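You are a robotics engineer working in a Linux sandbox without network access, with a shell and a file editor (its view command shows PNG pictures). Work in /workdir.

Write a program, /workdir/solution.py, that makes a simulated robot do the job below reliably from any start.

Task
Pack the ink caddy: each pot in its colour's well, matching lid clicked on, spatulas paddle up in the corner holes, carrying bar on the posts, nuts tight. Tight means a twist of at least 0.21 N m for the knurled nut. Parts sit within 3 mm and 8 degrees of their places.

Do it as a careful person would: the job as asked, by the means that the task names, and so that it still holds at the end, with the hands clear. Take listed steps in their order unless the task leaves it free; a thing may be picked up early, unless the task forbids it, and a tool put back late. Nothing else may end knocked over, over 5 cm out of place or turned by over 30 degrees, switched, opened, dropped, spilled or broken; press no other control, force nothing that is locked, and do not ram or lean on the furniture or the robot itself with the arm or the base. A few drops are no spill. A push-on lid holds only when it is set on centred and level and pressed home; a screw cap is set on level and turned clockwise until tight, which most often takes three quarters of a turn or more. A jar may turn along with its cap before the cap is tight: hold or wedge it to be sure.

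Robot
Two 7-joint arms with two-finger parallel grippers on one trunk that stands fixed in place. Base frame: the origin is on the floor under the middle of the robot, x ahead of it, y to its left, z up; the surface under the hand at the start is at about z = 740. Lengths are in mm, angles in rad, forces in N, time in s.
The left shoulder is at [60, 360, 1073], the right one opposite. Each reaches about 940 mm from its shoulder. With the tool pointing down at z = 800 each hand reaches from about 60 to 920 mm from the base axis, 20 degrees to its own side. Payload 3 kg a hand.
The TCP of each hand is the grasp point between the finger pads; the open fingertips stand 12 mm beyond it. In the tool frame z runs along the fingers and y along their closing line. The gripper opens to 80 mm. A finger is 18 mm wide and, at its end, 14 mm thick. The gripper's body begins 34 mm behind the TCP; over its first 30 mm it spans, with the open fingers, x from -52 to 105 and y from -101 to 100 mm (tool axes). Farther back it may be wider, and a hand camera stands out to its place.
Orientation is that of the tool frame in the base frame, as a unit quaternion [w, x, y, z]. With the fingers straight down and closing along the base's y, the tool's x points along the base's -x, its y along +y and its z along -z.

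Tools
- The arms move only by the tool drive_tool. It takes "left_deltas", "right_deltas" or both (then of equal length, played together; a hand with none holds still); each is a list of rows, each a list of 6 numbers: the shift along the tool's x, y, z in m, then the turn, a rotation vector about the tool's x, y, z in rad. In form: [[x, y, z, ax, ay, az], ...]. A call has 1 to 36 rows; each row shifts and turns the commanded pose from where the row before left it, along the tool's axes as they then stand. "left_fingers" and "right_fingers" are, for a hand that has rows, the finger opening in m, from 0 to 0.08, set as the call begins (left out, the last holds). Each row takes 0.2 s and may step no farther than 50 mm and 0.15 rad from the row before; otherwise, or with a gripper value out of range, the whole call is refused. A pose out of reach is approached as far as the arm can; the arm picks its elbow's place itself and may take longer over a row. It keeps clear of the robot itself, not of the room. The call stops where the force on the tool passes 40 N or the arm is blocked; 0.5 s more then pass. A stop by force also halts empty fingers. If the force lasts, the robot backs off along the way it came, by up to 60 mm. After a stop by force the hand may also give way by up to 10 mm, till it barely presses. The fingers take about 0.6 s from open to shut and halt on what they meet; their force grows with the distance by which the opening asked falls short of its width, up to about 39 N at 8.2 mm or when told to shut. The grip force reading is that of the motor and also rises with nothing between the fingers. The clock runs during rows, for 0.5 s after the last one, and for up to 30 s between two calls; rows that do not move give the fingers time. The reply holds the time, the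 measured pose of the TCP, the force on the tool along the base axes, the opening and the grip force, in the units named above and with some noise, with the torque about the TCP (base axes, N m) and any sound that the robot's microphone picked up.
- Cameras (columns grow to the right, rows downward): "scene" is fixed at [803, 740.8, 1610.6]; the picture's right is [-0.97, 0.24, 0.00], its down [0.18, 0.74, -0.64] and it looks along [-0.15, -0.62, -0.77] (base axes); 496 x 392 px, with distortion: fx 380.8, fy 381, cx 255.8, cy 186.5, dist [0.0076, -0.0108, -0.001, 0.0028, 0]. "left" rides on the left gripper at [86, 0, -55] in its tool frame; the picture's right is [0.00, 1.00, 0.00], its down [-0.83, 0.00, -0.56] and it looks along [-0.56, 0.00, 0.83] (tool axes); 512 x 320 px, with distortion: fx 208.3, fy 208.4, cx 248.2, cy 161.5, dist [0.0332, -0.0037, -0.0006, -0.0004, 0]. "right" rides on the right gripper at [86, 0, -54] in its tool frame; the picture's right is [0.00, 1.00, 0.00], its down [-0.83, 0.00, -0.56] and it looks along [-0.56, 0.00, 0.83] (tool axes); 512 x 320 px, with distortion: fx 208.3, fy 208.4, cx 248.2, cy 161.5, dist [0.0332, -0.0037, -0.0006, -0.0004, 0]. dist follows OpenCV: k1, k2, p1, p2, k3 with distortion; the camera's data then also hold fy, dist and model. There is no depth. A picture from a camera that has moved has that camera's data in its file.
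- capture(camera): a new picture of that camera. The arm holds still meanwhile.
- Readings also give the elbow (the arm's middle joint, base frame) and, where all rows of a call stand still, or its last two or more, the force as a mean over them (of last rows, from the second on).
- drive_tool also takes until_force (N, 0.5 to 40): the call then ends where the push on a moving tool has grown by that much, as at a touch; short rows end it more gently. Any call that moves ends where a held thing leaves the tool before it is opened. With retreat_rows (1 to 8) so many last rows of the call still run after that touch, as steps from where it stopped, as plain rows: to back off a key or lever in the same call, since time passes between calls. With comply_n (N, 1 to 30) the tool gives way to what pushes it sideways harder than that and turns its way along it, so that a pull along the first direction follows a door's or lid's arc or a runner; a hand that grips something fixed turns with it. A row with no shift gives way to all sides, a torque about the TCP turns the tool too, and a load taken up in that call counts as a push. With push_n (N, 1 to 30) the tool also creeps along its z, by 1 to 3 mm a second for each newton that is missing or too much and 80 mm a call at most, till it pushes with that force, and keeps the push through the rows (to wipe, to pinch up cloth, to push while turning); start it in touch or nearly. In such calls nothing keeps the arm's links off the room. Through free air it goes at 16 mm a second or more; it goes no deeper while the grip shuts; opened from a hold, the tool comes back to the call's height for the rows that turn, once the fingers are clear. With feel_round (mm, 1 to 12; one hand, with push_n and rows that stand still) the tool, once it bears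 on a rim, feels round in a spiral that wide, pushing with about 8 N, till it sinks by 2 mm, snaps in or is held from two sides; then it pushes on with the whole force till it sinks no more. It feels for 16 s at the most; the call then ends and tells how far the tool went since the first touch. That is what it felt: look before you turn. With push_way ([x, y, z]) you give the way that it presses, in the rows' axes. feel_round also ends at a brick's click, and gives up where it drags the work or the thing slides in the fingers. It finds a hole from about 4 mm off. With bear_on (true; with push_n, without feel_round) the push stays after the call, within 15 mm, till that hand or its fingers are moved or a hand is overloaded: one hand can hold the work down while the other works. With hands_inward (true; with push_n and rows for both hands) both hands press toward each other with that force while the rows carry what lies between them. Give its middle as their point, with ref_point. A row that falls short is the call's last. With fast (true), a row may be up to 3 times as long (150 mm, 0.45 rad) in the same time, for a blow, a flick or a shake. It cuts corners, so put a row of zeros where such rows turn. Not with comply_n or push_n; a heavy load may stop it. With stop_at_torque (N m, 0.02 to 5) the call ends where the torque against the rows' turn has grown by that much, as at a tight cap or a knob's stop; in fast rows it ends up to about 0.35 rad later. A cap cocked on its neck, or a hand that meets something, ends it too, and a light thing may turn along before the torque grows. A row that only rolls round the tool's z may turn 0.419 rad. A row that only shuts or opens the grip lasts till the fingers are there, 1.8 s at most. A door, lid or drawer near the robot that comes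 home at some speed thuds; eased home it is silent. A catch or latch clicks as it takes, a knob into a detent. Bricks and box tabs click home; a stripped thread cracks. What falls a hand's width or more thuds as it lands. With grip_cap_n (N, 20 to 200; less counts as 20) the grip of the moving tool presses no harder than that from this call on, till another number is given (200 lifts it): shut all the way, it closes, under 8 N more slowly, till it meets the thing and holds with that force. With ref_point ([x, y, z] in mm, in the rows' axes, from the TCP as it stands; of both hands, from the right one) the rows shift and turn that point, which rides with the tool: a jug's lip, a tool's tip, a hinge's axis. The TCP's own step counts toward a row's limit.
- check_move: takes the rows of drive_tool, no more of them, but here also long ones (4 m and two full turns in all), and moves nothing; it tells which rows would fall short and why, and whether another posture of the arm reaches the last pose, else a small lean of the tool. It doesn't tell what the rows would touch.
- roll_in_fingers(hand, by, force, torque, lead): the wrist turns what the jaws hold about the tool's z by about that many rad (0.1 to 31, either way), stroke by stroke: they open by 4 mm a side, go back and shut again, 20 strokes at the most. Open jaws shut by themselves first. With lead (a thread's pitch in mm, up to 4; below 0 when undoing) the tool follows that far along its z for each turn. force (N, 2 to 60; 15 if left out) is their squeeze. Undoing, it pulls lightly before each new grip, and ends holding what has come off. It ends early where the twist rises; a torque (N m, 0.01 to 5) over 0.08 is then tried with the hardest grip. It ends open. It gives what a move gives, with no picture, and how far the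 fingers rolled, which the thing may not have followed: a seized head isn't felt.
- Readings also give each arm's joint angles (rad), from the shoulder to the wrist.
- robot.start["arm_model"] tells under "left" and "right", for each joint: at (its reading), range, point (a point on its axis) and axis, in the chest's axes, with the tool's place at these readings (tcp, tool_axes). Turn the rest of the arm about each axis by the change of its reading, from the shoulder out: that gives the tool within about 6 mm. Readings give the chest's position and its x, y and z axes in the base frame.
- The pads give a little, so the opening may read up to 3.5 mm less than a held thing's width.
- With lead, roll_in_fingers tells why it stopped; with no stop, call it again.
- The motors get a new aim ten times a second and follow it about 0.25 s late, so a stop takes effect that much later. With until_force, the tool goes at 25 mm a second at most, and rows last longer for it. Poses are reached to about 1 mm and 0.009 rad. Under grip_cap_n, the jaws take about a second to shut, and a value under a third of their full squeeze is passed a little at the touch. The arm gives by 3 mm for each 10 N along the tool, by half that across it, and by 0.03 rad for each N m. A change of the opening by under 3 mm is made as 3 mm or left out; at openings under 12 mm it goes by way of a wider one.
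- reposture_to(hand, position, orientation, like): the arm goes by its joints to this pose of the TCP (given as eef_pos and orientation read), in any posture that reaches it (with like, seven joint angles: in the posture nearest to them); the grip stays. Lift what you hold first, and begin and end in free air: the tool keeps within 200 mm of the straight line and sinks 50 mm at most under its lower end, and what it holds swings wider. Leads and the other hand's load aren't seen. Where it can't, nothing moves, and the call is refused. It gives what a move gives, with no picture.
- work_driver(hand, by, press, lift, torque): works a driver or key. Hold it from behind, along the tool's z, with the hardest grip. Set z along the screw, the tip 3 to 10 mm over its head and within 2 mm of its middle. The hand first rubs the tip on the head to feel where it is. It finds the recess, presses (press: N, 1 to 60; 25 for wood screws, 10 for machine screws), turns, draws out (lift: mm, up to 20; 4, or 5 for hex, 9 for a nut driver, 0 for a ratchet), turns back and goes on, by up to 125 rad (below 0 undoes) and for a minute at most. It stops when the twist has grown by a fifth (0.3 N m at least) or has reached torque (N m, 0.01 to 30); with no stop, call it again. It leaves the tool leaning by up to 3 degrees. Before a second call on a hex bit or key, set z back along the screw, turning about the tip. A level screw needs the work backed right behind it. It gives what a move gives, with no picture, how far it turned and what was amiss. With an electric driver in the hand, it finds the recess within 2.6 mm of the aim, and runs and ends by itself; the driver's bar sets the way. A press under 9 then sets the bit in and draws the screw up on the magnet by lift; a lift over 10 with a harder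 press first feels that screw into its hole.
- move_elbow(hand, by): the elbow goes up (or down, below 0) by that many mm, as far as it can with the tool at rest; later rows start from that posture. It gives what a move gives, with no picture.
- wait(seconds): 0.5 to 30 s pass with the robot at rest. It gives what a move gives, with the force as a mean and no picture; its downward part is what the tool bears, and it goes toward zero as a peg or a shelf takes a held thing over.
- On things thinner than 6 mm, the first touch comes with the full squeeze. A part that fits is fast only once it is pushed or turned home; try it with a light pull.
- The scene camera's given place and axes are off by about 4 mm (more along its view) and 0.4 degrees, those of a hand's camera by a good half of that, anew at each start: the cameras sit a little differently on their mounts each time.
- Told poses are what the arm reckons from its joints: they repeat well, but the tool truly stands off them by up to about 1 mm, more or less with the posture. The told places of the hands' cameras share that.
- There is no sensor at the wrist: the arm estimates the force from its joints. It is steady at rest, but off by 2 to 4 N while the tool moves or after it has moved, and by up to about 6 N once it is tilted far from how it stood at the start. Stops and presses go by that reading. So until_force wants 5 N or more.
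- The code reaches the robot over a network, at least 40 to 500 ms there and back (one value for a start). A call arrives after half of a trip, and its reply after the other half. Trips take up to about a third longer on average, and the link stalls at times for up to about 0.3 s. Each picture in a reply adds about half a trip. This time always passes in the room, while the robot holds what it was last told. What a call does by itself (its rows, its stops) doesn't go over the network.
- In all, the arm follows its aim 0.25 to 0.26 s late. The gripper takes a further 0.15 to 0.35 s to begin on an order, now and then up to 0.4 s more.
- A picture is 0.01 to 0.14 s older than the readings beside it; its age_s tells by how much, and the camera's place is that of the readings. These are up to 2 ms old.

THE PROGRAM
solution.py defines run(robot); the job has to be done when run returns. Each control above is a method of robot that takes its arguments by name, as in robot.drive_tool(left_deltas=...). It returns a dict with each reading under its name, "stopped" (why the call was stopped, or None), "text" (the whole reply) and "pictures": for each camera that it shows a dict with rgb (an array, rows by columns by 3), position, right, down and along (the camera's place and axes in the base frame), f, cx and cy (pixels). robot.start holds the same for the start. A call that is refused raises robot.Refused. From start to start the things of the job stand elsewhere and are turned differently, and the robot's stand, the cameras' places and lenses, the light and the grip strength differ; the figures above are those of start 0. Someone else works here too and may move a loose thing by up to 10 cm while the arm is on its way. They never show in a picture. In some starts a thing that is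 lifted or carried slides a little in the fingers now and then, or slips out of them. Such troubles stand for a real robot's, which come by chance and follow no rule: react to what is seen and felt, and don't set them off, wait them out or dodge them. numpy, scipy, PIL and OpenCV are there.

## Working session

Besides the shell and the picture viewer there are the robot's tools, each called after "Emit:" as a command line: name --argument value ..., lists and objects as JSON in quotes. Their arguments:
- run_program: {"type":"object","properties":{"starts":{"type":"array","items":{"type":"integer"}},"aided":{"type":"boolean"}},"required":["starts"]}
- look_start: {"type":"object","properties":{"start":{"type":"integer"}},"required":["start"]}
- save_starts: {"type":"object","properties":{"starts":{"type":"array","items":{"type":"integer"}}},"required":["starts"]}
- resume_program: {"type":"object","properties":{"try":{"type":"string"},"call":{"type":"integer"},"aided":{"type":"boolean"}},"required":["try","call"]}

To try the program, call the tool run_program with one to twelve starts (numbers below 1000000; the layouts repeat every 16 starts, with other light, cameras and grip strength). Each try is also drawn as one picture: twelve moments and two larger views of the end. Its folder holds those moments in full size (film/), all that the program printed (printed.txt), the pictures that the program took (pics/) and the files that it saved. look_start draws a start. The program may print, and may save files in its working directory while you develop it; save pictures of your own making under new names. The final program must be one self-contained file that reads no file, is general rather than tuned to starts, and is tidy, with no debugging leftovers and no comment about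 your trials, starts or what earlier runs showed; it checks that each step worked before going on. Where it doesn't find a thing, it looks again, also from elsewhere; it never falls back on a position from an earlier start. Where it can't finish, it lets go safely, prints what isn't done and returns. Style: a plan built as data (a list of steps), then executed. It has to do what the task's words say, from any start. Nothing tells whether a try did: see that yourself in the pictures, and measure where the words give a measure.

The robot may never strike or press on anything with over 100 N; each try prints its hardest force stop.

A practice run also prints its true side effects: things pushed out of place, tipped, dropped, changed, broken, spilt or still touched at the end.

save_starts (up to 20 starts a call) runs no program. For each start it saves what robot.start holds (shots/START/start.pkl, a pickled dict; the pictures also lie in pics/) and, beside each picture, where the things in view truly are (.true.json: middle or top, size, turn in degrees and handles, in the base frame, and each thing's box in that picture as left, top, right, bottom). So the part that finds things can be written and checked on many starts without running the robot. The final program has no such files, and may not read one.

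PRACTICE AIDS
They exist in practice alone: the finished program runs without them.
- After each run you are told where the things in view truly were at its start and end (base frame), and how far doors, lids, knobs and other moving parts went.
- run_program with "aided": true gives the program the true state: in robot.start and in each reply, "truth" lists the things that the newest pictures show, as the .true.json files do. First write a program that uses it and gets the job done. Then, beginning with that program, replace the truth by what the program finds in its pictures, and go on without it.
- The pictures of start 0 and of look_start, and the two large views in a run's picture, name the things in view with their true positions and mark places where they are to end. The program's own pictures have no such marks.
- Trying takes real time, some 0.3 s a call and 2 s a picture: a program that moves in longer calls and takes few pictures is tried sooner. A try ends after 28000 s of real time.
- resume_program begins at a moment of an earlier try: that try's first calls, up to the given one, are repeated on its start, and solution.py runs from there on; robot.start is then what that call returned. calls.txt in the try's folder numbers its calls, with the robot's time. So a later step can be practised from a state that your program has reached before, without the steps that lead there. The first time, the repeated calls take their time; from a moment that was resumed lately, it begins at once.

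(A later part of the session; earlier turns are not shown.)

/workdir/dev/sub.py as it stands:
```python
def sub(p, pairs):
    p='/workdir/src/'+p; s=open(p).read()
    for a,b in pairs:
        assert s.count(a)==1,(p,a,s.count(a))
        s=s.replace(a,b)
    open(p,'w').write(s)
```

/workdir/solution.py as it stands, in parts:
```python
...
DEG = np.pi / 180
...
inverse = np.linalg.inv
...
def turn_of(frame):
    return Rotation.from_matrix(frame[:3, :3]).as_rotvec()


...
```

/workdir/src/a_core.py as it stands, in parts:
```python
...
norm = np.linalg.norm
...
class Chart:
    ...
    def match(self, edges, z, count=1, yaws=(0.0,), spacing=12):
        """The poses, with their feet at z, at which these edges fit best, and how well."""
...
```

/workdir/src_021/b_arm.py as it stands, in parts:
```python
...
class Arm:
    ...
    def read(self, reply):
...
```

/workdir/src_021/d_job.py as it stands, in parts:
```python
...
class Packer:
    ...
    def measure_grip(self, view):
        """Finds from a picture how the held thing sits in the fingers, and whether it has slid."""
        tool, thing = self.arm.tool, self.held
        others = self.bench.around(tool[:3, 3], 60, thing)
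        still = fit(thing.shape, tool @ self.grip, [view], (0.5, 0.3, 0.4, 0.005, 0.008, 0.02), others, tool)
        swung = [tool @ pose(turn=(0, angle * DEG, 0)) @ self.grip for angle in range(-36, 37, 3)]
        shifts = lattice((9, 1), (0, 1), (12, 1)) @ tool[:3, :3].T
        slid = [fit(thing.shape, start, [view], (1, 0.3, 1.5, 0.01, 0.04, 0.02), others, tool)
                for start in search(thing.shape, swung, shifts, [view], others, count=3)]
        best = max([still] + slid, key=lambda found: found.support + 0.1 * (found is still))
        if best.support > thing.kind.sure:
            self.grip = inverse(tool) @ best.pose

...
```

```bash
cd /workdir && cat src/b_arm.py; cat dev/hook.py; cat dev/lab.py
```

```text
# ---------------------------------------------------------------- arms

FINGERS_DOWN = np.diag([-1.0, 1.0, -1.0, 1.0])
UPPER_ARM, FOREARM = 327.0, 393.0
WRIST_NEAR, WRIST_FAR, TRUNK_X = 235.0, 712.0, 230.0
TRAVEL_Z, DRAW = BOARD_Z + 160, 28


def tool_pose(at, yaw, lean=0.0, roll=0.0):
    """The tool pointing down; a lean above zero tips its camera's side up."""
    return upright(*at, yaw) @ pose(turn=(roll, 0, 0)) @ pose(turn=(0, lean, 0)) @ FINGERS_DOWN


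def heading(tool):
    return yaw_of(tool @ FINGERS_DOWN)


def lean_of(tool):
    return tilt_of(tool @ FINGERS_DOWN)


def way_out(tool):
    """The steepest way up on which the fingers pass what stands between them."""
    return unit(UP - tool[2, 1] * tool[:3, 1])


def backed(tool, distance):
    """The tool drawn off what stands between its fingers, and from there on straight up."""
    return pose(min(distance, DRAW) * way_out(tool) + max(distance - DRAW, 0) * UP) @ tool


def slab(x_from, x_to, y_from, y_to, z):
    ticks = [np.linspace(a, b, 2 + int(abs(b - a) / 7)) for a, b in ((x_from, x_to), (y_from, y_to))]
    return np.stack(np.meshgrid(*ticks, z), axis=-1).reshape(-1, 3)


@lru_cache(64)
def finger_points(opening):
    """Points on the finger at the tool's +y."""
    levels = ((12, 9, 14), (-9, 9, 15), (-20, 10, 21), (-30, 11, 27))
    return np.vstack([slab(-x, x, opening / 2, opening / 2 + y, z) for z, x, y in levels])


def girdle(half_x, half_y, z):
    points = slab(-half_x, half_x, -half_y, half_y, z)
    return points[(np.abs(points[:, :2]) == (half_x, half_y)).any(axis=1)]


HAND_BODY = np.vstack([
    slab(-12, 12, -90, 90, -34), slab(-52, -20, -27, 27, -46), slab(72, 108, -24, 24, -50),
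    slab(20, 108, -24, 24, -70), girdle(15, 99, -41), girdle(18, 101, -52), girdle(22, 101, -65),
    girdle(26, 101, -78), girdle(31, 101, -92), girdle(36, 101, -106), girdle(36, 80, -120),
    girdle(52, 27, -62), girdle(52, 40, -80), girdle(55, 55, -100), girdle(55, 55, -135)])


def hand_points(opening):
    finger = finger_points(opening)
    return np.vstack([finger, finger * (1, -1, 1), HAND_BODY])


def presses(point):
    """Tool poses in which the shut fingers stand on a point."""
    return [tool_pose(point, yaw * DEG, lean * DEG) @ pose((9 * (lean > 0), 0, -12))
            for yaw, lean in product(range(0, 360, 15), (0, 15, 30, 45))]


class Arm:
    """One arm with its gripper and camera.

    lens is the camera's told pose on the tool; offset shifts the readings so that they agree
    with the newest picture; setbacks are tool poses that have led nowhere.
    """

    def __init__(self, robot, side):
        self.robot, self.side = robot, side
        self.outward = 1 if side == "left" else -1
        start = robot.start
        self.shoulder = np.add(start["chest position"], start["arm_model"][side]["point"][0])
        self.mount, self.lens, self.offset = np.eye(4), None, np.zeros(3)
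        self.clicked = self.emptied = False
        self.read(start)
        self.goal, self.setbacks = self.tool, []
        self.resting = tool_pose((400, 560 * self.outward, 1050), 30 * DEG * self.outward)

    def read(self, reply):
        w, x, y, z = reply[f"{self.side}_orientation"]
        turn = Rotation.from_quat([x, y, z, w]).as_rotvec()
        self.tool = pose(reply[f"{self.side}_eef_pos"] + self.offset, turn)
        self.opening, self.joints = reply[f"{self.side}_opening"], reply[f"{self.side}_joint angles"]
        self.clicked |= "snap" in reply["text"] or "click" in reply["text"]
        self.emptied |= "left the tool" in reply["text"]
        return reply

    def look(self):
        view = View(self.robot.capture(camera=self.side)["pictures"][self.side], self.mount)
        if self.lens is not None:
            change = (view.told @ inverse(self.lens) - self.tool)[:3, 3]
            self.tool, self.offset = pose(change) @ self.tool, self.offset + change
        for way in (1, -1):
            finger = finger_points(self.opening) * (1, way, 1)
            view.cover(apply(self.tool, finger), 3)
            view.cover(apply(self.tool, np.vstack([finger[-8:], finger[-8:] + (10, 0, -15)])), 6)
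        return view

    def bearing(self, at):
        return np.arctan2(at[1] - self.shoulder[1], at[0] - self.shoulder[0])

    def twist(self, tool):
        """The wrist's roll from the middle of its range."""
        return wrap(heading(tool) - self.bearing(tool[:3, 3]) + 45 * DEG * self.outward)

    def spare_reach(self, tool):
        """By how much the arm could reach farther, below zero where it can't take this pose."""
        axis = tool[:3, 2]
        flange = tool[:3, 3] - 207 * axis - self.shoulder
        wrist = flange - 88 * unit(flange - (flange @ axis) * axis)
        span = norm(wrist)
        fold = np.arccos(min((span ** 2 + FOREARM ** 2 - UPPER_ARM ** 2) / (2 * span * FOREARM), 1))
        bend = np.arctan2(-axis[2], axis[:2] @ unit(wrist[:2])) + np.arcsin(wrist[2] / span) - fold
        return min(WRIST_FAR - span, span - WRIST_NEAR, self.shoulder[0] + flange[0] - TRUNK_X,
                   3 * (150 - abs(self.twist(tool)) / DEG), 3 * (16 + bend / DEG))

    def setbacks_at(self, tool):
        return sum(apart(tool, old) < 30 and (tool * old)[:3, :3].sum() > 2.9 for old in self.setbacks)

    def between(self, start, end, fractions):
        """Poses on the straight way, with the wrist rolling the way round that it can."""
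        turn = (self.twist(end) + self.bearing(end[:3, 3])
                - self.twist(start) - self.bearing(start[:3, 3]))
        change = wrap(heading(end) - heading(start))
        change += 2 * np.pi * np.round((turn - change) / (2 * np.pi))
        leans = [turn_of(tool @ FINGERS_DOWN @ upright(0, 0, 0, -heading(tool))) for tool in (start, end)]
        return [pose(start[:3, 3] * (1 - f) + end[:3, 3] * f, leans[0] * (1 - f) + leans[1] * f)
                @ tool_pose((0, 0, 0), heading(start) + change * f) for f in fractions]

    def follow(self, path, opening=None, **options):
        """Moves through poses that lie close together; returns why it was stopped, if it was."""
        self.goal = path[-1] if path else self.tool
        moves = [inverse(a) @ b for a, b in zip([self.tool] + path, path)]
        rows = [np.round([*m[:3, 3] / 1000, *turn_of(m)], 7).tolist() for m in moves] or [[0.0] * 6]
        if opening is not None:
            options[f"{self.side}_fingers"] = float(min(opening, 80)) / 1000
        for first in range(0, len(rows), 36):
            options[f"{self.side}_deltas"] = rows[first:first + 36]
            stop = self.read(self.robot.drive_tool(**options))["stopped"]
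            if stop:
                return stop
        return None

    def drive(self, *goals, step=48.0, **options):
        """Moves straight through the goals, halting at each."""
        path = [self.tool]
        for goal in goals:
            halfway = self.between(path[-1], goal, [0.5])[0]
            turn = 2 * norm(turn_of(inverse(path[-1]) @ halfway))
            count = int(max(norm(goal[:3, 3] - path[-1][:3, 3]) / step, turn / 0.135)) + 1
            strides = np.cumsum([0.5] + [1] * (count - 1) + [0.5] if count > 1 else [1])
            path += self.between(path[-1], goal, strides / count) + [goal]
        return self.follow(path[1:-1], **options)

    def expect_no(self, stop):
        if stop:
            raise Trouble(f"the {self.side} arm was stopped: {stop}")

    def move(self, *goals, within=2.5, **options):
        """Moves through the goals and makes sure that the tool ends at the last one."""
        for _ in range(3):
            self.expect_no(self.drive(*goals, **options))
            error = inverse(self.tool) @ goals[-1]
            if norm(error[:3, 3]) < within and norm(turn_of(error)) < 0.012 * within:
                return
            goals, options = goals[-1:], {}
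        if norm(error[:3, 3]) > within + 2 or norm(turn_of(error)) > 0.05:
            raise Trouble(f"the {self.side} arm does not reach its pose")

    def travel(self, goal, height=TRAVEL_Z, within=2.5, **options):
        """Goes up to the height, across, and down to the goal with a feel for what is in the way."""
        rise, fall = height - self.tool[2, 3], height - goal[2, 3]
        over = raised(goal, max(fall, 0))
        self.move(*[raised(self.tool, rise)] * bool(rise > 1), over, within=10 if fall > 1 else within,
                  **options)
        if fall > 1:
            self.move(goal, within=within, step=10, until_force=12)

    def lower(self, depth, force=7.0, step=4.5):
        """Goes straight down; returns whether it touched something on the way."""
        return bool(self.drive(raised(self.tool, -depth), step=step, until_force=force))

    def shut(self):
        self.drive(opening=0, grip_cap_n=60)
        self.emptied = False

    def roll(self, by, **options):
        """Turns what the fingers hold; returns how far, and why that stopped early if it did."""
        reply = self.read(self.robot.roll_in_fingers(hand=self.side, by=by, **options))
        return reply["fingers rolled"], reply["stopped"] or ""

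    def rise(self, height):
        lack = height - self.tool[2, 3]
        if lack > 1:
            self.drive(backed(self.tool, min(lack, DRAW)), backed(self.tool, lack), step=30)

    def unwind(self):
        """Gives the arm its first posture again if its shoulder has wound up."""
        if abs(self.joints[2]) > 1.3:
            home = tool_pose((500, 340 * self.outward, 1120), 0)
            self.rise(TRAVEL_Z + 60)
            self.drive(home)
            with suppress(self.robot.Refused):
                self.read(self.robot.reposture_to(
                    hand=self.side, position=home[:3, 3].tolist(), orientation=[0.0, 0.0, 1.0, 0.0],
                    like=self.robot.start[f"{self.side}_joint angles"]))

    def park(self):
        if apart(self.tool, self.resting) > 20:
            self.unwind()
            self.travel(self.resting, within=10)

    def viewpoint(self, target, twist, distance):
        """A pose within reach from which the camera has the target in the middle of its view."""
        outward = (target - self.shoulder) * (1, 1, 0)
        short = max(0, norm(outward) - 720)
        sight = max(distance, 1.2 * short) * UP - short * unit(outward)
        yaw = self.bearing(target) + (twist - 45) * DEG * self.outward
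        tilt = unit(np.cross(UP, sight)) * np.arctan2(short, sight[2])
        return pose(target + sight, tilt) @ tool_pose((0, 0, 0), yaw, 6 * DEG)


# ======== development hooks
import pickle as _pickle, time as _time, traceback as _tb
np.set_printoptions(precision=1, suppress=True, linewidth=220)
_trace = []; REPLAY = False; _armed = [False, 0]; _cases = []; _dropped = set()
def _say(*a):
    _trace.append(' '.join(str(x) for x in a))
def _P(f):
    if f is None: return 'None'
    return f"[{f[0,3]:.1f} {f[1,3]:.1f} {f[2,3]:.1f} y{yaw_of(f)/DEG:.1f} t{tilt_of(f)/DEG:.1f}]"
class _Tap:
    def __init__(s, robot):
        if robot.start['t'] > 1:
            robot.start = {**robot.start, 'chest position': [0, 0, 1073.], 'arm_model': {'left': {'point': [[60, 360, 0.]]}, 'right': {'point': [[60, -360, 0.]]}}, 'pictures': robot.capture(camera='scene')['pictures'], 'left_joint angles': [0.089, -0.23, 0.087, 2.257, 0.023, 1.115, 0.164], 'right_joint angles': [0.126, 0.19, 0.086, 1.841, -0.017, 1.11, 0.216]}
        s.robot = robot; s.start = robot.start; s.Refused = robot.Refused; s.log = [('start', {}, robot.start)]; s.t = robot.start['t']; s.t0 = _time.time()
    def __getattr__(s, name):
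        def call(**kw):
            if name == 'drive_tool' and _armed[0] and 'until_force' not in kw: _armed[0] -= 1; go = not _armed[0]
            else: go = False
            if go:
                _armed[0] = 0; h = 'left' if 'left_deltas' in kw else 'right'; rows = kw[h + '_deltas']; k = _rng.randint(min(1, len(rows) - 1), max(2, len(rows) - 1))
                if k: r = call(**{h + '_deltas': rows[:k]})
                if k and r['stopped']: return r
                r = call(**{h + '_deltas': (rows[k:k + 3] + [[0.] * 6])[:3], h + '_fingers': (_armed[1] + 4) / 1000})
                _say('!! INDUCED DROP'); return {**r, 'stopped': 'the held thing left the tool', 'text': 'the held thing left the tool'}
            r = getattr(s.robot, name)(**kw); s.log.append((name, kw, r))
            if name != 'capture' and name != 'check_move':
                s.t = r['t']; h = kw.get('hand') or ('left' if 'left_deltas' in kw else 'right')
                extra = [l for l in r['text'].split('\n') if not l.startswith(('stops so far', 'left_', 'right_', 't:', 'chest', 'truth', 'left joints', 'right joints'))]
                opts = ' '.join(f"{k.split('_')[-1]}={v:.3g}" for k, v in kw.items() if 'deltas' not in k and k not in ('hand', 'push_way', 'position', 'orientation', 'like'))
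                w, x, y, z = r[h + '_orientation']; T = pose(r[h + '_eef_pos'], Rotation.from_quat([x, y, z, w]).as_rotvec()) @ FINGERS_DOWN
                _say(f"    #{len(s.log)-1} t{r['t']:.0f} {h[0]} n{len(kw.get(h+'_deltas', []))} {_P(T)} F{r[h+'_contact_force']} o{r[h+'_opening']} {opts} {' '.join(extra).replace('; the commanded pose now lies on the row' + chr(39) + 's line, as far along as the tool got', '')[:260]}")
            else:
                _say(f"    #{len(s.log)-1} {name} {kw.get('camera', '')}")
            return r
        return call
def _wrap(cls, name, before=None, after=None):
    f = getattr(cls, name)
    def g(self, *a, **k):
        if before: _say(before(self, *a, **k))
        r = f(self, *a, **k)
        if after: _say(after(self, r, *a, **k))
        return r
    setattr(cls, name, g)
_fit = fit; _fits = []
def fit(*a, **k):
    r = _fit(*a, **k); _fits.append(r); del _fits[:-5]; return r
def _init(self, *a):
    Exception.__init__(self, *a); _say('!! TROUBLE', *a)
Trouble.__init__ = _init
for _n in ('lay_aside', 'seat', 'click_on', 'screw_on'):
    _wrap(Packer, _n, before=lambda s, t, p, n=_n: f"== {n} {t} {_P(t.pose)}")
_wrap(Packer, 'hunt', before=lambda s: f"  hunt {[str(t) for t in s.bench.missing()]}", after=lambda s, r: f"  hunted {[str(t) for t in s.bench.missing()]}")
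_wrap(Bench, 'trace_caddy', after=lambda s, r, v: f'!! TRACED {r} {_P(s.caddy.pose)}')
_wrap(Packer, 'recover', before=lambda s: "  recover")
_wrap(Packer, 'survey', after=lambda s, r: f"caddy {_P(s.bench.caddy.pose)} board {_P(s.bench.board.pose)} " + ' '.join(f"{t} {_P(t.pose)}" for t in s.bench.things))
_wrap(Packer, 'pick', before=lambda s, t, g: f"  pick {t} {g.arm.side} cost {g.cost:.1f} {g.way[0].middle} {g.way[1:]} {_P(g.tool @ FINGERS_DOWN)}")
_wrap(Packer, 'set_down', before=lambda s, p: f"  set_down {_P(p.frame)}")
_wrap(Packer, 'insert', after=lambda s, r, p: f"  inserted d{(s.arm.tool @ s.grip)[:3,3] - r[:3,3]}")
_wrap(Packer, 'confirm', after=lambda s, r, t, p: f"  confirmed")
_mg = Packer.measure_grip
def _measure_grip(s, v):
    g = s.grip
    try: _mg(s, v)
    finally:
        d = s.grip @ inverse(g); _say(f"  grip {s.held} d{d[:3,3]} r{turn_of(d)/DEG} foot{s.grip[:3,3]} s", *[f"{f.support:.2f}" for f in _fits[-4:]], _fits[-1].count)
Packer.measure_grip = _measure_grip
_wrap(Bench, 'measure_caddy', after=lambda s, r, v: f"  caddy {r} {_P(_fits[-1].pose)} s{_fits[-1].support:.2f} n{_fits[-1].count}")
_ms = Bench.measure
def _measure(s, t, guesses, views, span=5.0):
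    r = _ms(s, t, guesses, views, span)
    if t.pose is not None: _say(f"  measure {t} {_P(r.pose)} d{r.pose[:3,3] - guesses[0][:3,3]} s{r.support:.2f} n{r.count}")
    elif r.support > 0.7 * t.kind.sure: _say(f"  spot {t.kind.name} {_P(r.pose)} s{r.support:.2f} n{r.count}")
    return r
Bench.measure = _measure
_wrap(Thing, 'lose', before=lambda t: f"!! LOST {t} {_P(t.pose)}")
_look = Arm.look
def _look2(s):
    v = _look(s); v.i = len(_tap.log) - 1; return v
Arm.look = _look2
_rum = Bench.rummage
def _rummage(b, t, views, at, half, hints):
    r = _rum(b, t, views, at, half, hints); m = middle_of(t.shape, r[0].pose)
    if not _cases or _cases[-1]['call'] != views[0].i:
        _cases.append(dict(call=views[0].i, at=at, views=[v.i for v in views], things=[(t.pose, t.packed, list(t.haunts) or None) for t in b.things], caddy=b.caddy.pose, board=b.board.pose, fixtures=[(len(f.shape.edges), f.pose) for f in b.fixtures]))
    _say(f"  {'rummage' if half > 50 else 'closer'} {t} #{views[0].i} at {at[:2]} mid {m} t{tilt_of(r[0].pose)/DEG:.0f}", *[f"{f.support:.2f}" for f in r[:3]], '| other', *[f"{f.support:.2f}" for f in r if norm(middle_of(t.shape, f.pose) - m) > 15][:1]); return r
Bench.rummage = _rummage
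_ref = Bench.refine; _refs = []
def _refine(*a):
    _refs.append(_ref(*a)); return _refs[-1]
Bench.refine = _refine
_wrap(Packer, 'follow_up', before=lambda s, t, f: _refs.clear() or '  follow_up', after=lambda s, r, t, f: f"  pinned {t} " + ' '.join(f"{_P(x.pose)} {x.support:.2f}" for x in r))
_wrap(Packer, 'straighten', before=lambda s, t, p: _refs.clear() or f"== straighten {_P(t.pose)}", after=lambda s, r, t, p: "  straight " + (lambda f: f"s{f.support:.2f} n{f.count} d{apply(f.pose, 58 * UP) - apply(p.on.pose @ p.frame, 58 * UP)}")(max(_refs[-9:], key=lambda f: f.support)))
Impasse.__init__ = _init
_wrap(Packer, 'drag', before=lambda s, t: f'  drag? {t} {_P(t.pose)}', after=lambda s, r, t: f'!! DRAGGED {r}')
if DROPS:
    _carry = Packer.carry
    def _carry2(s, goal):
        if id(s.held) not in _dropped and _rng.rand() < DROPS.get(s.held.kind.name, 0):
            _dropped.add(id(s.held)); _armed[:] = 1 + (_rng.rand() < .88), s.width
        _carry(s, goal)
    Packer.carry = _carry2
    def _execute(s, steps):
        for step in steps:
            if step.thing in s.bench.things and (not step.place or step.place.on in s.bench.things + [s.bench.caddy]):
                try:
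                    if s.attempt(step) and s.attempt(step): _say('!! FAILED', step.thing); print('failed', step.thing)
                except Impasse as e:
                    print(e); s.recover()
                    for t in s.bench.missing(): s.bench.things.remove(t)
    Packer.execute = _execute
    _st = Packer.straighten; _nudged = set()
    def _st2(s, t, p):
        if t.packed and id(t) not in _nudged and not _nudged.add(id(t)) and _rng.rand() < .4:
            s.look_round(middle_of(SPATULA, t.pose), (45,), 125); a = s.arm; out = np.sign(p.frame[0, 3]); at = t.pose[:3, 3] + 114 * UP
            reach = 2 + 7 * abs(np.sin(yaw_of(t.pose)))
            start, end = (tool_pose(at + (out * x, 0, 0), 0) for x in (24, reach))
            if a.spare_reach(start) > 0:
                _say('!! NUDGE'); a.shut(); a.travel(start); a.drive(end, step=2); a.drive(start, step=5); a.rise(TRAVEL_Z)
        return _st(s, t, p)
    Packer.straighten = _st2
if SKIP:
    _plan = Packer.plan
    Packer.plan = lambda s: [x for x in _plan(s) if x.stage not in SKIP]
_run = run
def run(robot):
    global _tap, _rng
    _tap = _Tap(robot); _rng = np.random.RandomState(int(_tap.start['pictures']['scene']['rgb'].sum()) % 100000)
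    try:
        _run(_tap)
    except Exception:
        _say(_tb.format_exc()); print(_tb.format_exc()[-500:])
    finally:
        print('real', round(_time.time() - _tap.t0), 'cpu', round(_time.process_time()), 'troubles', sum(l.startswith('!!') for l in _trace))
        if not REPLAY:
            open('trace.txt', 'w').write('\n'.join(_trace) + '\n')
            slim = [(n, kw, {**r, 'pictures': {c: {k: v for k, v in p.items() if k != 'rgb'} for c, p in r.get('pictures', {}).items()}}) for n, kw, r in _tap.log]
            _pickle.dump(_cases, open('cases.pkl', 'wb')); _pickle.dump(slim, open('log.pkl', 'wb'))
import time,pickle,json,glob,sys,os
for _f in sorted(glob.glob('src/[a-z]_*.py')): exec(compile(open(_f).read(),_f,'exec'))
np.set_printoptions(precision=2,suppress=True,linewidth=220)
def truth(s):
    d={}
    for f in sorted(glob.glob(f'shots/{s%16}/pics/*.true.json')):
        for t in json.load(open(f))['things']: d[(t['name'],tuple(t['centre']))]=t
    return list(d.values())
def true_caddy(s):
    b=[t for t in truth(s) if 'bar' in t['name']][0]['centre']; return upright(b[0]-132,b[1],BOARD_Z)
class Stub:
    def __init__(s,start): s.start=start
    def capture(s,camera): return s.next
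def load_views(run):
    log=pickle.load(open(f'runs/{run}/log.pkl','rb')); st=Stub(log[0][2]); arms={h:Arm(st,h) for h in('left','right')}; out=[]
    for i,(n,kw,r) in enumerate(log):
        if n=='capture' and kw['camera']!='scene':
            st.next=r; a=arms[kw['camera']]; v=a.look(); v.side=a.side; v.i=i; v.tool=a.tool; v.opening=a.opening; out.append(v)
        elif n not in('capture','check_move'):
            for a in arms.values(): a.read(r)
    return log,arms,out
def draw(view,items,scale=3,crop=None,others=(),size=None):
    """items: (shape,pose)"""
    im=view.rgb[...,::-1].astype(np.uint8)
    if crop is not None:
        c=view.pixels(np.array(crop[0],float)); h=crop[1]*view.focal[0]/max(30,((crop[0]-view.eye)@view.camera[:3,2])); scale=(size or 300)/(2*h); o=c-h; W=H=size or 300
    else: o=np.zeros(2); H,W=[int(x*scale) for x in im.shape[:2]]
    M=np.array([[scale,0,-o[0]*scale],[0,scale,-o[1]*scale]]); im=cv2.warpAffine(im,M,(W,H),flags=cv2.INTER_CUBIC)
    for sh,fr in items:
        P,T=view.outline(sh,fr,others)
        if len(P):
            for u in (view.pixels(P)-o)*scale: cv2.circle(im,(int(u[0]*16),int(u[1]*16)),14,(255,255,0),-1,cv2.LINE_AA,4)
    cv2.putText(im,str(getattr(view,'i','')),(3,13),0,0.45,(0,255,255),1)
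    return im
def sheet(ims,cols,name='view/a.png'):
    ims=list(ims)
    while len(ims)%cols: ims.append(np.zeros_like(ims[0]))
    cv2.imwrite(name,np.vstack([np.hstack(ims[i:i+cols]) for i in range(0,len(ims),cols)]))
def old_views(run):
    log=pickle.load(open(f'runs/{run}/log.pkl','rb')); st=Stub(pickle.load(open('shots/6/start.pkl','rb'))); arms={h:Arm(st,h) for h in('left','right')}; he=pickle.load(open('dev/he.pkl','rb')); out={}
    for h,d in (('left',he[:6]),('right',he[6:])): arms[h].mount=pose(d[:3],d[3:]/1000)
    for i,l in enumerate(log):
        if l['cam']=='scene': continue
        a=arms[l['cam']]; a.read(l); st.next=l; v=a.look(); v.side=a.side; v.i=i; v.tool=a.tool; v.opening=a.opening; v.tag=l['tag']; out[i]=v
    return out
def survey_views(s):
    log,arms,views=load_views(f'008_start{s}')
    for v,(i,h,m) in zip(views,pickle.load(open('dev/mounts.pkl','rb'))[s]): v.set_mount(m)
    return views
def pic(run,i,cam):
    f=f'runs/{run}/pics/{i:03d}_{cam}'; d=json.load(open(f+'.json')); d['rgb']=cv2.imread(f+'.png')[...,::-1]; return d
def raw_views(run,s):
    """views from the pics folder alone, with mounts calibrated anew"""
    start=pickle.load(open(f'shots/{s%16}/start.pkl','rb')); st=Stub(start); arms={h:Arm(st,h) for h in('left','right')}
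    fs=sorted((int(os.path.basename(f).split('_')[0]),f.split('_')[-1][:-4]) for f in glob.glob(f'runs/{run}/pics/*.png') if 'scene' not in f)
    fs=[f for f in fs if f[0]]
    def get(i,opening=80):
        h=dict(fs)[i]; a=arms[h]; a.opening=opening; st.next={'pictures':{h:pic(run,i,h)}}; v=a.look(); v.i=i; v.side=h; v.tool=a.tool; return v
    cad={}
    for h,a in arms.items():
        a.mount,cad[h]=calibrate([get(i) for i,c in [f for f in fs if f[1]==h][:4]],true_caddy(s))
    return get,fs,cad
class Run:
    """a logged run: r.view(call) gives the calibrated View of that capture"""
    def __init__(s,run):
        s.run=run; s.log=pickle.load(open(f'runs/{run}/log.pkl','rb')); s.n=int(run.split('start')[1])
        fs=sorted((int(os.path.basename(f).split('_')[0]),f) for f in glob.glob(f'runs/{run}/pics/*.png'))
        caps=[i for i,l in enumerate(s.log) if l[0]=='capture']; s.files=dict(zip(caps,[f for k,f in fs if k]))
        for c,p in s.log[0][2]['pictures'].items(): p['rgb']=cv2.imread(f'runs/{run}/pics/000_{c}.png')[...,::-1]
        s.stub=Stub(s.log[0][2]); s.arms={h:Arm(s.stub,h) for h in('left','right')}; s.caddy={}
        for h,a in s.arms.items():
            try: a.mount,s.caddy[h]=calibrate([s.view(i) for i in caps if s.log[i][1]['camera']==h and i<40][:4],true_caddy(s.n))
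            except Trouble: pass
    def reply(s,i):
        n,kw,r=s.log[i]
        if n=='capture': r['pictures'][kw['camera']]['rgb']=cv2.imread(s.files[i])[...,::-1]
        return r
    def view(s,i):
        h=s.log[i][1]['camera']; a=s.arms[h]; j=max(k for k in range(i) if s.log[k][0] not in('capture','check_move')); a.read(s.log[j][2])
        s.stub.next=s.reply(i); v=a.look(); v.i=i; v.side=h; v.tool=a.tool; v.opening=a.opening; return v
class Clean:
    """a run without log: c.view(call, opening)"""
    def __init__(s,run):
        s.n=int(run.split('start')[1]); s.get,fs,s.caddy=raw_views(run,s.n)
        caps=[int(l.split()[0]) for l in open(f'runs/{run}/calls.txt') if l.split()[-1]=='capture']; s.k=dict(zip(caps,[k for k,h in fs]))
    def view(s,i,opening=80):
        v=s.get(s.k[i],opening); v.i=i; return v
```

```bash
cd /workdir && cat > dev/t_rule.py <<'E'
import re,glob,numpy as np
rows=[]
for f in sorted(glob.glob('runs/0[12]*_start*/trace.txt')):
    if int(f[5:8])<14: continue
    L=open(f).read().split('\n')
    for i,l in enumerate(L):
        m=re.match(r'\s+grip (.*?) d\[(.*?)\] r\[(.*?)\] foot\[(.*?)\] s (.*)',l)
        if not m: continue
        d,r=[np.array(m.group(k).split(),float) for k in (2,3)]; s=[float(x) for x in m.group(5).split()][:4]
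        if max(s[1:])>s[0]+0.1 and (np.linalg.norm(d)>2 or np.linalg.norm(r)>2.5):
            nxt=next((x.strip()[:60] for x in L[i+1:] if x.startswith(('  inserted','!! TROUBLE'))),'')
            n=sum(1 for x in L[i+1:i+1+next((j for j,x in enumerate(L[i+1:]) if x.startswith(('  inserted','!! TROUBLE'))),0)] if 'grip ' in x[:8])
            odd=abs(d[0])+max(-d[2],0)+np.linalg.norm(r)/2
            new=max(s[1:])/(1.15+0.04*min(odd,12))>s[0]
            print(f[5:17],m.group(1)[-8:].rjust(8),d,r,s[0],max(s[1:]),'KEEP' if new else 'rej ',n,nxt)
E
python3 dev/t_rule.py | cut -c1-170 | head -130
```

```text
014_start121  red pot [-5.4  0.3 12.9] [-0.5  7.9 -0.1] 0.16 0.55 KEEP 1 inserted d[ 0.5  0.7 -0.6]
014_start121  red pot [-1.7 -0.   1.9] [-0.2  1.4  0.2] 0.53 0.64 rej  0 inserted d[ 0.5  0.7 -0.6]
014_start121 blue lid [-0.1  0.1 -2.2] [ 0.2  5.8 -0.1] 0.27 0.55 KEEP 1 inserted d[0.1 0.1 1.3]
014_start121  spatula [ 8.1  0.2 -2. ] [ -0.1 -11.7   0.4] 0.49 0.61 rej  9 !! TROUBLE the spatula does not go into its place
014_start121  spatula [ 1.  0. -5.] [ 0. -3. -0.] 0.41 0.57 rej  2 !! TROUBLE the spatula does not go into its place
014_start121  spatula [ 1.1 -0.   0.3] [ 0.1 21.2 -0.2] 0.27 0.5 KEEP 0 !! TROUBLE the spatula does not go into its place
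014_start122 ying bar [-7.2 -0.  -2.6] [ 0.  -3.7  0.3] 0.33 0.51 rej  0 !! TROUBLE the carrying bar has shifted too far in the finge
014_start122 lack pot [ 1.8 -0.1 -3.5] [ 0.  12.  -0.2] 0.28 0.75 KEEP 1 inserted d[0.1 0.4 3.7]
014_start122  spatula [ 2.   0.  -3.2] [ 0.1 -1.6  0.1] 0.59 0.76 rej  2 !! TROUBLE the spatula does not go into its place
014_start122  spatula [-1.9  0.3  8. ] [ -0.7 -17.3  -0.6] 0.16 0.35 KEEP 0 !! TROUBLE the spatula does not go into its place
014_start122  spatula [ 0.3 -0.  -2.2] [ 0.1  1.1 -0. ] 0.56 0.76 KEEP 2 !! TROUBLE the spatula does not go into its place
014_start122  spatula [-1.8  0.1 -1.4] [-0.7  0.4 -0.1] 0.48 0.7 KEEP 0 !! TROUBLE the spatula does not go into its place
014_start122  spatula [9.3 0.6 9. ] [-1.  4.  1.] 0.11 0.42 KEEP 0 inserted d[-13.4  -5.3  -0.6]
014_start122  spatula [ 7.1 -0.   2.2] [  0. -18.  -0.] 0.36 0.58 rej  2 inserted d[-17.   22.2  -7.6]
014_start122  spatula [ -9.   -0.1 -10.9] [-0.3 21.3  0.6] 0.06 0.41 KEEP 0 inserted d[-17.   22.2  -7.6]
014_start122 ying bar [-0.3  0.  -0.2] [-0.   2.8  0.3] 0.34 0.72 KEEP 0 inserted d[ 0.4  0.4 -0.3]
014_start122 ying bar [-0.6  0.   0.6] [-0.   3.7  0.2] 0.29 0.59 KEEP 0 !! TROUBLE the caddy is not where it was
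014_start122      nut [ 0.4 -0.2 -0.2] [ 0.  -3.3  0. ] 0.51 0.64 KEEP 1 inserted d[-0.1  0.1 -0.5]
014_start122      nut [ 1.2 -0.  -2.2] [ 0.   0.3 -0. ] 0.27 0.53 KEEP 0 !! TROUBLE the nut has shifted too far in the fingers
014_start122      nut [ 0.9  0.1 -1.9] [ 0.   0.5 -0. ] 0.42 0.58 KEEP 0 inserted d[-0.1  0.4  0.6]
014_start124 pink pot [-1.6  0.1  0.6] [0.  5.4 0.1] 0.52 0.73 KEEP 1 inserted d[0.5 0.7 0.2]
014_start126  red pot [-1.1 -0.3 11.5] [ 0.2 -0.   0. ] 0.12 0.63 KEEP 1 inserted d[ 0.8 -0.5  0.1]
014_start126  spatula [-0.1  0.  -0.2] [  0.  -26.4  -0. ] 0.41 0.56 rej  0 !! TROUBLE the caddy is not where it was
014_start127 ying bar [-7.9 -0.  -1.9] [ 0.  -0.1  0.3] 0.42 0.62 rej  0 !! TROUBLE the carrying bar has shifted too far in the finge
014_start127  red lid [-0.1  0.  -0.6] [-0.   7.7  0. ] 0.18 0.64 KEEP 4 !! TROUBLE the red lid has shifted too far in the fingers
014_start127  red lid [ 2.9 -0.  -3. ] [-0.  14.5  0. ] 0.08 0.66 KEEP 1 !! TROUBLE the red lid has shifted too far in the fingers
014_start127  red lid [-3.8 -0.   2.5] [-0.   9.8  0. ] 0.12 0.47 KEEP 4 !! TROUBLE the red lid has shifted too far in the fingers
014_start127  red lid [-1.4 -0.  -0.1] [-0.1 13.1  0.3] 0.08 0.63 KEEP 1 !! TROUBLE the red lid has shifted too far in the fingers
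014_start127  red lid [-0.1  0.  -1.4] [ 0.  12.4 -0. ] 0.15 0.47 KEEP 4 !! TROUBLE the red lid has shifted too far in the fingers
014_start127  red lid [ 1.3  0.  -1.9] [ 0.4 15.3 -0.7] 0.15 0.65 KEEP 1 !! TROUBLE the red lid has shifted too far in the fingers
014_start127  red lid [ 0.5  0.  -0.7] [ 0.1 -3.9  0. ] 0.31 0.69 KEEP 11 inserted d[ 0.  -0.3  2. ]
014_start127  red lid [-0.7 -0.  -0.6] [-0.   7.9  0. ] 0.17 0.69 KEEP 9 inserted d[ 0.  -0.3  2. ]
014_start127  red lid [-1.3 -0.   0.6] [-0.   2.8  0. ] 0.21 0.68 KEEP 6 inserted d[ 0.  -0.3  2. ]
014_start127  red lid [-2.6 -0.1 -0.8] [-0.5 20.8  0.7] 0.08 0.59 KEEP 3 inserted d[ 0.  -0.3  2. ]
014_start127  spatula [ 3.   0.1 -2.1] [-0.4 -5.3 -0. ] 0.5 0.63 rej  0 inserted d[-3.7  5.9 -1.8]
014_start127  spatula [-8.9  0.2  0.4] [ 0.1 -2.6 -0.7] 0.48 0.69 rej  3 !! TROUBLE the spatula does not go into its place
014_start127  spatula [ 7.1  0.2 -2.9] [-0.1  0.4 -0.2] 0.31 0.47 rej  2 !! TROUBLE the spatula does not go into its place
014_start128  spatula [8.  0.2 1.6] [ -0.2 -14.7   0.3] 0.38 0.59 rej  1 inserted d[0.7 0.4 4.9]
014_start128  spatula [ 3.9 -0.1 -3.8] [ 0.  -0.3  0. ] 0.5 0.65 rej  3 inserted d[ 0.2 -0.2  2.1]
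014_start128  spatula [-0.   0.   0.8] [-0.1 -6.   0.3] 0.38 0.63 KEEP 2 inserted d[ 0.2 -0.2  2.1]
014_start129 blue pot [-0.3  0.1 -0. ] [-0.2  2.5  0. ] 0.55 0.72 KEEP 0 !! TROUBLE the caddy is not where it was
014_start129 pink lid [-0.9  0.1 -0.7] [-0.1 14.5  0.1] 0.16 0.68 KEEP 1 inserted d[-0.3 -0.3  2. ]
014_start130 blue lid [ 0.9 -0.1 -0.2] [-0.  -3.2 -0.2] 0.45 0.61 KEEP 1 inserted d[ 0.4  0.7 -0.2]
014_start130  spatula [ 7.8 -0.1 -2.2] [ 0.  -8.8 -0.3] 0.37 0.64 KEEP 1 inserted d[0.4 0.6 3.1]
015_start131 ying bar [-0.2  0.6 -0. ] [-0.2  2.8  0.2] 0.33 0.66 KEEP 0 inserted d[-0.  -0.2 -0.2]
015_start131 reen pot [-8.1  0.2 13.9] [-0.  -0.1 -0.3] 0.12 0.64 KEEP 1 inserted d[-0.   1.  -0.3]
015_start139      nut [-1.   0.2  1.8] [-0.   0.8 -0.1] 0.52 0.68 KEEP 6 inserted d[-0.9  0.3 -0.2]
016_start143 lack lid [ 1.  -0.  -2.1] [ 0.2 -0.8 -0. ] 0.37 0.58 KEEP 0 inserted d[-0.2 -0.4  0.2]
016_start143  spatula [-3.3  0.1 -3.1] [-0.1 15.2  0.1] 0.45 0.63 rej  11 !! TROUBLE the caddy is not where it was
016_start143  spatula [-2.  0. -3.] [-0.   6.  -0.1] 0.09 0.54 KEEP 10 !! TROUBLE the caddy is not where it was
016_start143  spatula [ 4.   0.  -6.9] [-0.  -8.7 -0. ] 0.15 0.48 KEEP 3 inserted d[-0.4  0.3  0.9]
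016_start143  spatula [-7.1 -0.   5.9] [ 0.  -9.2 -0. ] 0.06 0.46 KEEP 2 inserted d[-0.4  0.3  0.9]
016_start143  spatula [ 0.9  0.  -0.1] [-0.   8.9  0. ] 0.08 0.6 KEEP 1 inserted d[-0.4  0.3  0.9]
016_start143  spatula [ 5.  -0.  -3.5] [ 0.  -8.7 -0. ] 0.37 0.55 rej  7 inserted d[0.1 2.2 1.4]
016_start144  spatula [ 1.3  0.  -0.3] [ 0.  -2.5  0.3] 0.33 0.44 KEEP 0 inserted d[-0.2  0.2 -1.4]
016_start144  spatula [ 7.9  0.1 -4.6] [-0.1 -8.8  0.5] 0.47 0.62 rej  18 !! TROUBLE the spatula has shifted too far in the fingers
016_start144  spatula [-4.9 -0.   3.2] [ 0.1  6.7 -0.4] 0.38 0.56 rej  3 !! TROUBLE the spatula has shifted too far in the fingers
016_start144  spatula [-5.7 -0.   3.4] [-0.  14.9  0.1] 0.45 0.56 rej  1 !! TROUBLE the spatula has shifted too far in the fingers
016_start146 reen lid [-0.4  0.   0.6] [-0.1 -3.   0. ] 0.32 0.59 KEEP 0 !! TROUBLE the green lid has shifted too far in the fingers
016_start146 pink lid [ 0.5 -0.   0.5] [ 0.1 -3.6  0.1] 0.41 0.57 KEEP 1 inserted d[-0.4  0.5 -1. ]
016_start146 blue lid [-0.8  0.   0.8] [-0.1  8.8 -0.2] 0.24 0.55 KEEP 3 inserted d[ 0.3 -0.1 -4.4]
016_start146 blue lid [ 0.  -0.  -1.1] [-0.1 13.7 -0.1] 0.19 0.44 KEEP 1 inserted d[ 0.3 -0.1 -4.4]
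016_start148 blue lid [-2.9  0.2  1.7] [-0.1 29.8  0.2] 0.51 0.62 rej  1 inserted d[ 1.  -0.1  9.7]
016_start148  spatula [ 1.2  0.1 -5.9] [-0.6 -2.5 -0.1] 0.45 0.69 KEEP 8 inserted d[-1.6  0.5  4.2]
016_start149  spatula [ 1.1  0.  -2.3] [ 0.  -1.   0.4] 0.34 0.51 KEEP 0 inserted d[-0.3 -0.3  0.4]
016_start150  spatula [-8.1 -0.1 10.7] [ 0.2  5.9 -0.1] 0.47 0.62 rej  7 inserted d[ 2.1  0.1 -1.3]
016_start150  spatula [ 5.9  0.  -6.4] [-0.  -3.6 -0.1] 0.57 0.67 rej  4 inserted d[ 2.1  0.1 -1.3]
016_start151 llow pot [ 2.9  0.2 13.6] [-0.1 -0.1  0.2] 0.21 0.64 KEEP 1 inserted d[ 1.2 -0.   0.3]
016_start151  red lid [ 1.6  0.2 -1.8] [-0.  -0.4  0.1] 0.4 0.63 KEEP 0 inserted d[ 0.6 -0.2  0.2]
016_start152  spatula [-1.9  0.1  7.4] [-0.3 -5.6  0.4] 0.41 0.58 KEEP 18 !! TROUBLE the spatula does not go into its place
016_start152  spatula [ 9.1 -0.   1.9] [-0.  -8.5  0.1] 0.36 0.47 rej  7 inserted d[-1.2  2.5  2.4]
016_start152  spatula [ 6.   0.1 -0.8] [-0.2 -9.3  0.2] 0.36 0.5 rej  6 inserted d[-1.2  2.5  2.4]
016_start152  spatula [-0.8 -0.1 12.5] [ 0.3  6.2 -0.3] 0.3 0.51 KEEP 3 inserted d[-1.2  2.5  2.4]
016_start152  spatula [ 9.  -0.1 -1.2] [  0.2 -14.5  -0.2] 0.39 0.55 rej  2 inserted d[-1.2  2.5  2.4]
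016_start152  spatula [ 7. -0. -3.] [  0.  -11.8   0. ] 0.5 0.61 rej  6 inserted d[-1.4 -0.9  1.4]
016_start152  spatula [ 4. -0.  1.] [-0.  -9.   0.1] 0.54 0.65 rej  15 !! TROUBLE the spatula does not go into its place
016_start152  spatula [ 3.2  0.  -3.8] [-0.  -2.5  0. ] 0.49 0.66 rej  5 !! TROUBLE the spatula does not go into its place
016_start152  spatula [-4.2 -0.  -3.3] [-0.  15.1  0. ] 0.36 0.5 rej  1 !! TROUBLE the spatula has shifted too far in the fingers
016_start152  spatula [ 8.9 -0.   0.8] [  0.  -27.2  -0.1] 0.4 0.51 rej  0 !! TROUBLE the spatula has shifted too far in the fingers
016_start152  spatula [-5.1  0.   6.7] [-0.1 30.   0.2] 0.39 0.68 KEEP 17 !! TROUBLE the spatula does not go into its place
016_start152  spatula [ 8.9 -0.1 -7.1] [  0.  -27.1  -0.2] 0.45 0.7 rej  16 !! TROUBLE the spatula does not go into its place
016_start152  spatula [-1.2  0.   3.8] [-0.  18.   0.1] 0.48 0.65 rej  10 !! TROUBLE the spatula does not go into its place
016_start152  spatula [-1.  -0.  -0.1] [  0.  -15.1  -0.1] 0.35 0.66 KEEP 9 !! TROUBLE the spatula does not go into its place
016_start152  spatula [-1.   0.   4.1] [-0.1 20.9  0.2] 0.41 0.57 rej  8 !! TROUBLE the spatula does not go into its place
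016_start152  spatula [ 4.9 -0.  -4.3] [  0.  -26.9  -0. ] 0.39 0.63 rej  7 !! TROUBLE the spatula does not go into its place
016_start152  spatula [ 3.   0.  -4.9] [ 0.  -3.1  0. ] 0.32 0.67 KEEP 4 !! TROUBLE the spatula does not go into its place
016_start152  spatula [-3.   0.   5.9] [-0.1 27.   0.3] 0.27 0.56 KEEP 2 !! TROUBLE the spatula does not go into its place
016_start152  spatula [ 5.  -0.  -6.1] [  0.  -24.2  -0.1] 0.25 0.57 KEEP 1 !! TROUBLE the spatula does not go into its place
016_start152  spatula [0.1 0.  3.3] [-0.  23.8  0.1] 0.2 0.52 KEEP 0 !! TROUBLE the spatula does not go into its place
016_start153  spatula [4.  0.1 1.7] [ -0.1 -11.6   0.3] 0.58 0.72 rej  19 !! TROUBLE the spatula does not go into its place
016_start153  spatula [-7.   0.1  0.9] [-0.1 12.2  0. ] 0.46 0.6 rej  4 inserted d[-0.   1.2  0.4]
016_start153 ying bar [-1.9 -0.1  1.1] [ 0.   2.6 -0. ] 0.53 0.73 KEEP 1 inserted d[ 0.2  0.3 -1.3]
016_start154  spatula [ 0.1 -0.  -3. ] [-0.  -3.  -0.1] 0.18 0.59 KEEP 0 inserted d[0.2 0.1 3.2]
016_start154  spatula [ 5.  -0.  -2.9] [ 0.  -8.8 -0.2] 0.4 0.59 rej  2 inserted d[-0.4  0.4  1.8]
016_start154  spatula [-1.4  0.1  8.8] [-0.1  3.6 -0.2] 0.38 0.5 KEEP 3 inserted d[-0.5  0.2 -4.6]
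016_start154  spatula [-0.5 -0.1 -1.3] [0.1 3.5 0.1] 0.31 0.56 KEEP 1 inserted d[-0.5  0.2 -4.6]
016_start154  spatula [ 0.1  0.  -3.1] [ -0.  -20.7  -0.2] 0.23 0.35 rej  1 inserted d[0.2 1.1 4.5]
016_start154 ying bar [-0.5 -0.   1. ] [-0.   2.9 -0.1] 0.36 0.74 KEEP 1 inserted d[0.6 0.1 0. ]
019_start155 blue pot [-1.8  0.   1.3] [ 0.  -1.4 -0.1] 0.34 0.67 KEEP 0 inserted d[-0.   0.3  0.1]
019_start157 llow pot [-1.8  0.   1.8] [-0.   2.8 -0. ] 0.54 0.67 rej  2 inserted d[-0.4 -0.9  2. ]
019_start159      nut [-2.   0.1  1.9] [-0.   0.4 -0. ] 0.51 0.65 KEEP 0 inserted d[ 0.  -0.6 -1. ]
019_start160 blue lid [ 0.2  0.  -0.9] [ 0.2 -2.6  0.2] 0.34 0.57 KEEP 1 inserted d[-0.2  0.4 -0.5]
019_start161 blue pot [-3.1 -0.   1.6] [0.  0.1 0.1] 0.39 0.51 KEEP 1 inserted d[ 0.2  0.6 -3.2]
019_start162  red lid [ 0.9  0.  -3.4] [ 0.   0.9 -0. ] 0.28 0.57 KEEP 0 inserted d[-0.3 -0.9  0.4]
019_start163  spatula [0.9 0.1 2.2] [-0.2 -6.2  0.5] 0.47 0.58 rej  10 inserted d[ 0.7 -3.8 -0.3]
019_start163  spatula [-4.1 -0.   1.9] [ 0.1  7.7 -0.3] 0.45 0.57 rej  2 inserted d[ 0.7 -3.8 -0.3]
019_start164 blue lid [ 0.4  0.  -0.6] [-0.1 -2.8  0. ] 0.37 0.65 KEEP 0 inserted d[ 0.7  0.1 -0.6]
019_start165  spatula [-2.7  0.   1.1] [-0.   3.2 -0. ] 0.51 0.62 rej  1 inserted d[ 0.4 -0.7  0.8]
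020_start167  spatula [ 2.  -0.1 -3.2] [ 0.1 -2.9 -0.2] 0.26 0.6 KEEP 20 inserted d[-0.6  0.   3.5]
020_start167  spatula [-0.9 -0.1  2.3] [ 0.3  6.1 -0.5] 0.52 0.64 rej  17 inserted d[-0.6  0.   3.5]
020_start167  spatula [ 7.9  0.  -4.4] [ -0.  -14.5   0.1] 0.37 0.61 KEEP 16 inserted d[-0.6  0.   3.5]
020_start167  spatula [-3.7 -0.   1.8] [ 0.2  6.9 -0.4] 0.61 0.72 rej  3 inserted d[-0.6  0.   3.5]
020_start169 llow lid [ 5.3  0.  -3. ] [ 0.  0. -0.] 0.56 0.75 rej  1 inserted d[-0.2 -0.3  7.2]
020_start169 blue lid [ 1.6  0.2 -2.6] [-0.  -0.2  0.1] 0.35 0.66 KEEP 0 inserted d[-0.4  0.5  0.3]
020_start169  spatula [ 8.9  0.1 -0.7] [-0.2  2.2  0.3] 0.08 0.3 KEEP 3 inserted d[4.5 8.2 3.9]
020_start169  spatula [-8.1  0.3 11. ] [ -0.6 -24.1  -0.1] 0.11 0.3 KEEP 2 inserted d[4.5 8.2 3.9]
020_start169  spatula [ 8.  -0.1 -9.2] [ 0.3  0.4 -0.1] 0.14 0.33 KEEP 0 inserted d[4.5 8.2 3.9]
020_start169  spatula [ 6.1  0.  -8.9] [ 0.  -8.7  0. ] 0.18 0.43 KEEP 0 !! TROUBLE the spatula has shifted too far in the fingers
020_start170  spatula [4.1 0.2 7.8] [ -0.3 -11.8   0.4] 0.49 0.65 rej  18 !! TROUBLE the spatula does not go into its place
020_start170  spatula [ 0.  -0.1 -4.3] [ 0.2  3.2 -0.3] 0.49 0.61 rej  9 !! TROUBLE the spatula does not go into its place
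020_start170  spatula [-4.8 -0.   9. ] [ 0.1 -8.5 -0.2] 0.25 0.38 KEEP 19 !! TROUBLE the spatula does not go into its place
020_start170  spatula [-4.9  0.  -6.5] [ 0.3 11.3 -0.7] 0.37 0.51 rej  5 !! TROUBLE the spatula does not go into its place
020_start170  spatula [-1.  0.  2.] [-0.1 -0.2 -0.2] 0.41 0.56 KEEP 0 inserted d[ 0.1 -0.8 -1.1]
020_start170      nut [1.  0.1 1.9] [-0.   0.1  0. ] 0.05 0.65 KEEP 0 inserted d[-0.4  1.   0.1]
020_start171 llow lid [ 2.2 -0.  -1.1] [-0.   0.9  0.1] 0.61 0.72 rej  0 inserted d[-1.   0.3  0.1]
020_start171  spatula [ 2.2 -0.  -3.4] [ 0.  -2.8 -0.2] 0.43 0.55 rej  0 inserted d[0.1 0.7 1.3]
020_start171  spatula [6.  0.  0.2] [-0.  -3.3  0.1] 0.31 0.52 KEEP 1 inserted d[-0.4  0.4  1.7]
020_start171  spatula [ 8.1 -0.   2.2] [  0.  -14.8  -0.3] 0.41 0.7 KEEP 19 !! TROUBLE the spatula does not go into its place
020_start171  spatula [-5.   0.1  2. ] [-0.1  6.3  0.1] 0.52 0.67 rej  18 !! TROUBLE the spatula does not go into its place
020_start171  spatula [ 1.   0.  -4.9] [-0.1  0.   0.1] 0.47 0.6 rej  8 inserted d[ 2.2  5.  -0.7]
```

```bash
cd /workdir && python3 - <<'E'
exec(open('/workdir/dev/sub.py').read())
sub('d_job.py',[('''        """Finds from a picture how the held thing sits in the fingers, and whether it has slid."""
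        tool, thing = self.arm.tool, self.held
''','''        """Finds from a picture how the held thing sits in the fingers, and whether it has slid.

        One picture says little about depth, so a slide other than downward needs more support.
        """
        def credit(found):
            change = inverse(tool) @ found.pose @ inverse(self.grip)
            oddness = abs(change[0, 3]) + max(-change[2, 3], 0) + norm(turn_of(change)) / (2 * DEG)
            return found.support / (1 if found is still else 1.15 + 0.04 * min(oddness, 15))

        tool, thing = self.arm.tool, self.held
'''),('''        best = max([still] + slid, key=lambda found: found.support + 0.1 * (found is still))
''','''        best = max([still] + slid, key=credit)
''')])
E
python3 dev/t_183.py 2>&1 | cut -c1-260; dev/build.sh final; awk 'length>110' solution.py | wc -l
```

```text
(285, 287, 289) [('[666.1 -432.7 774.2 y117 t104.9]', np.float64(0.31)), ('[644.8 -432.5 766.8 y-114 t99.5]', np.float64(0.3)), ('[477.1 -432.0 752.7 y-113 t91.2]', np.float64(0.3))]
(297, 299, 301) [('[641.1 -390.1 752.9 y2 t0.2]', np.float64(0.57)), ('[641.1 -390.0 752.7 y2 t0.2]', np.float64(0.57)), ('[641.1 -390.0 752.7 y-178 t0.2]', np.float64(0.57))]
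approach [642.0 -389.9 752.9 y1 t0.2] 0.45711049683892513
grip [ -0.   0. 102.] [180.  -0.   0.]
310 foot[  0.    0.4 101.9] mid[-0.1  0.2  4.9] s0.53 n69 | foot[ 3.8  0.4 94.3] mid[ 7.7  0.2 -2.7] s0.72 n65 | foot[10.8  0.6 94.8] mid[ 4.4  0.1 -2. ] s0.62 n66 | foot[ 8.9  0.5 99. ] mid[-0.6  0.1  2.4] s0.58 n69 |
312 foot[  0.    0.5 101.9] mid[-0.1  0.2  4.9] s0.56 n69 | foot[10.4  0.4 93.4] mid[ 6.4  0.1 -3.5] s0.56 n65 | foot[ 4.5  0.4 92.9] mid[ 8.7  0.2 -4.1] s0.58 n65 | foot[10.8  0.1 92.2] mid[ 9.   0.  -4.7] s0.47 n65 |
546 foot[  1.    0.5 102.5] mid[0.6 0.2 5.5] s0.59 n69 | foot[ -0.2   0.5 106. ] mid[-5.6  0.1  9.2] s0.58 n72 | foot[  1.1   0.6 103. ] mid[-0.   0.2  6. ] s0.60 n71 | foot[  6.7   0.8 107.4] mid[-8.2  0.1 11.5] s0.55 n74 |
472 foot[  0.5  -0.1 102.2] mid[0.3 0.  5.2] s0.59 n69 | foot[  0.   -0.2 103.2] mid[-0.2  0.   6.2] s0.69 n69 | foot[ -1.5  -0.3 106.9] mid[-6.6 -0.2 10. ] s0.55 n73 | foot[  4.5  -0.2 106.9] mid[-6.3 -0.  10.5] s0.56 n74 |
1838 solution.py
0
```

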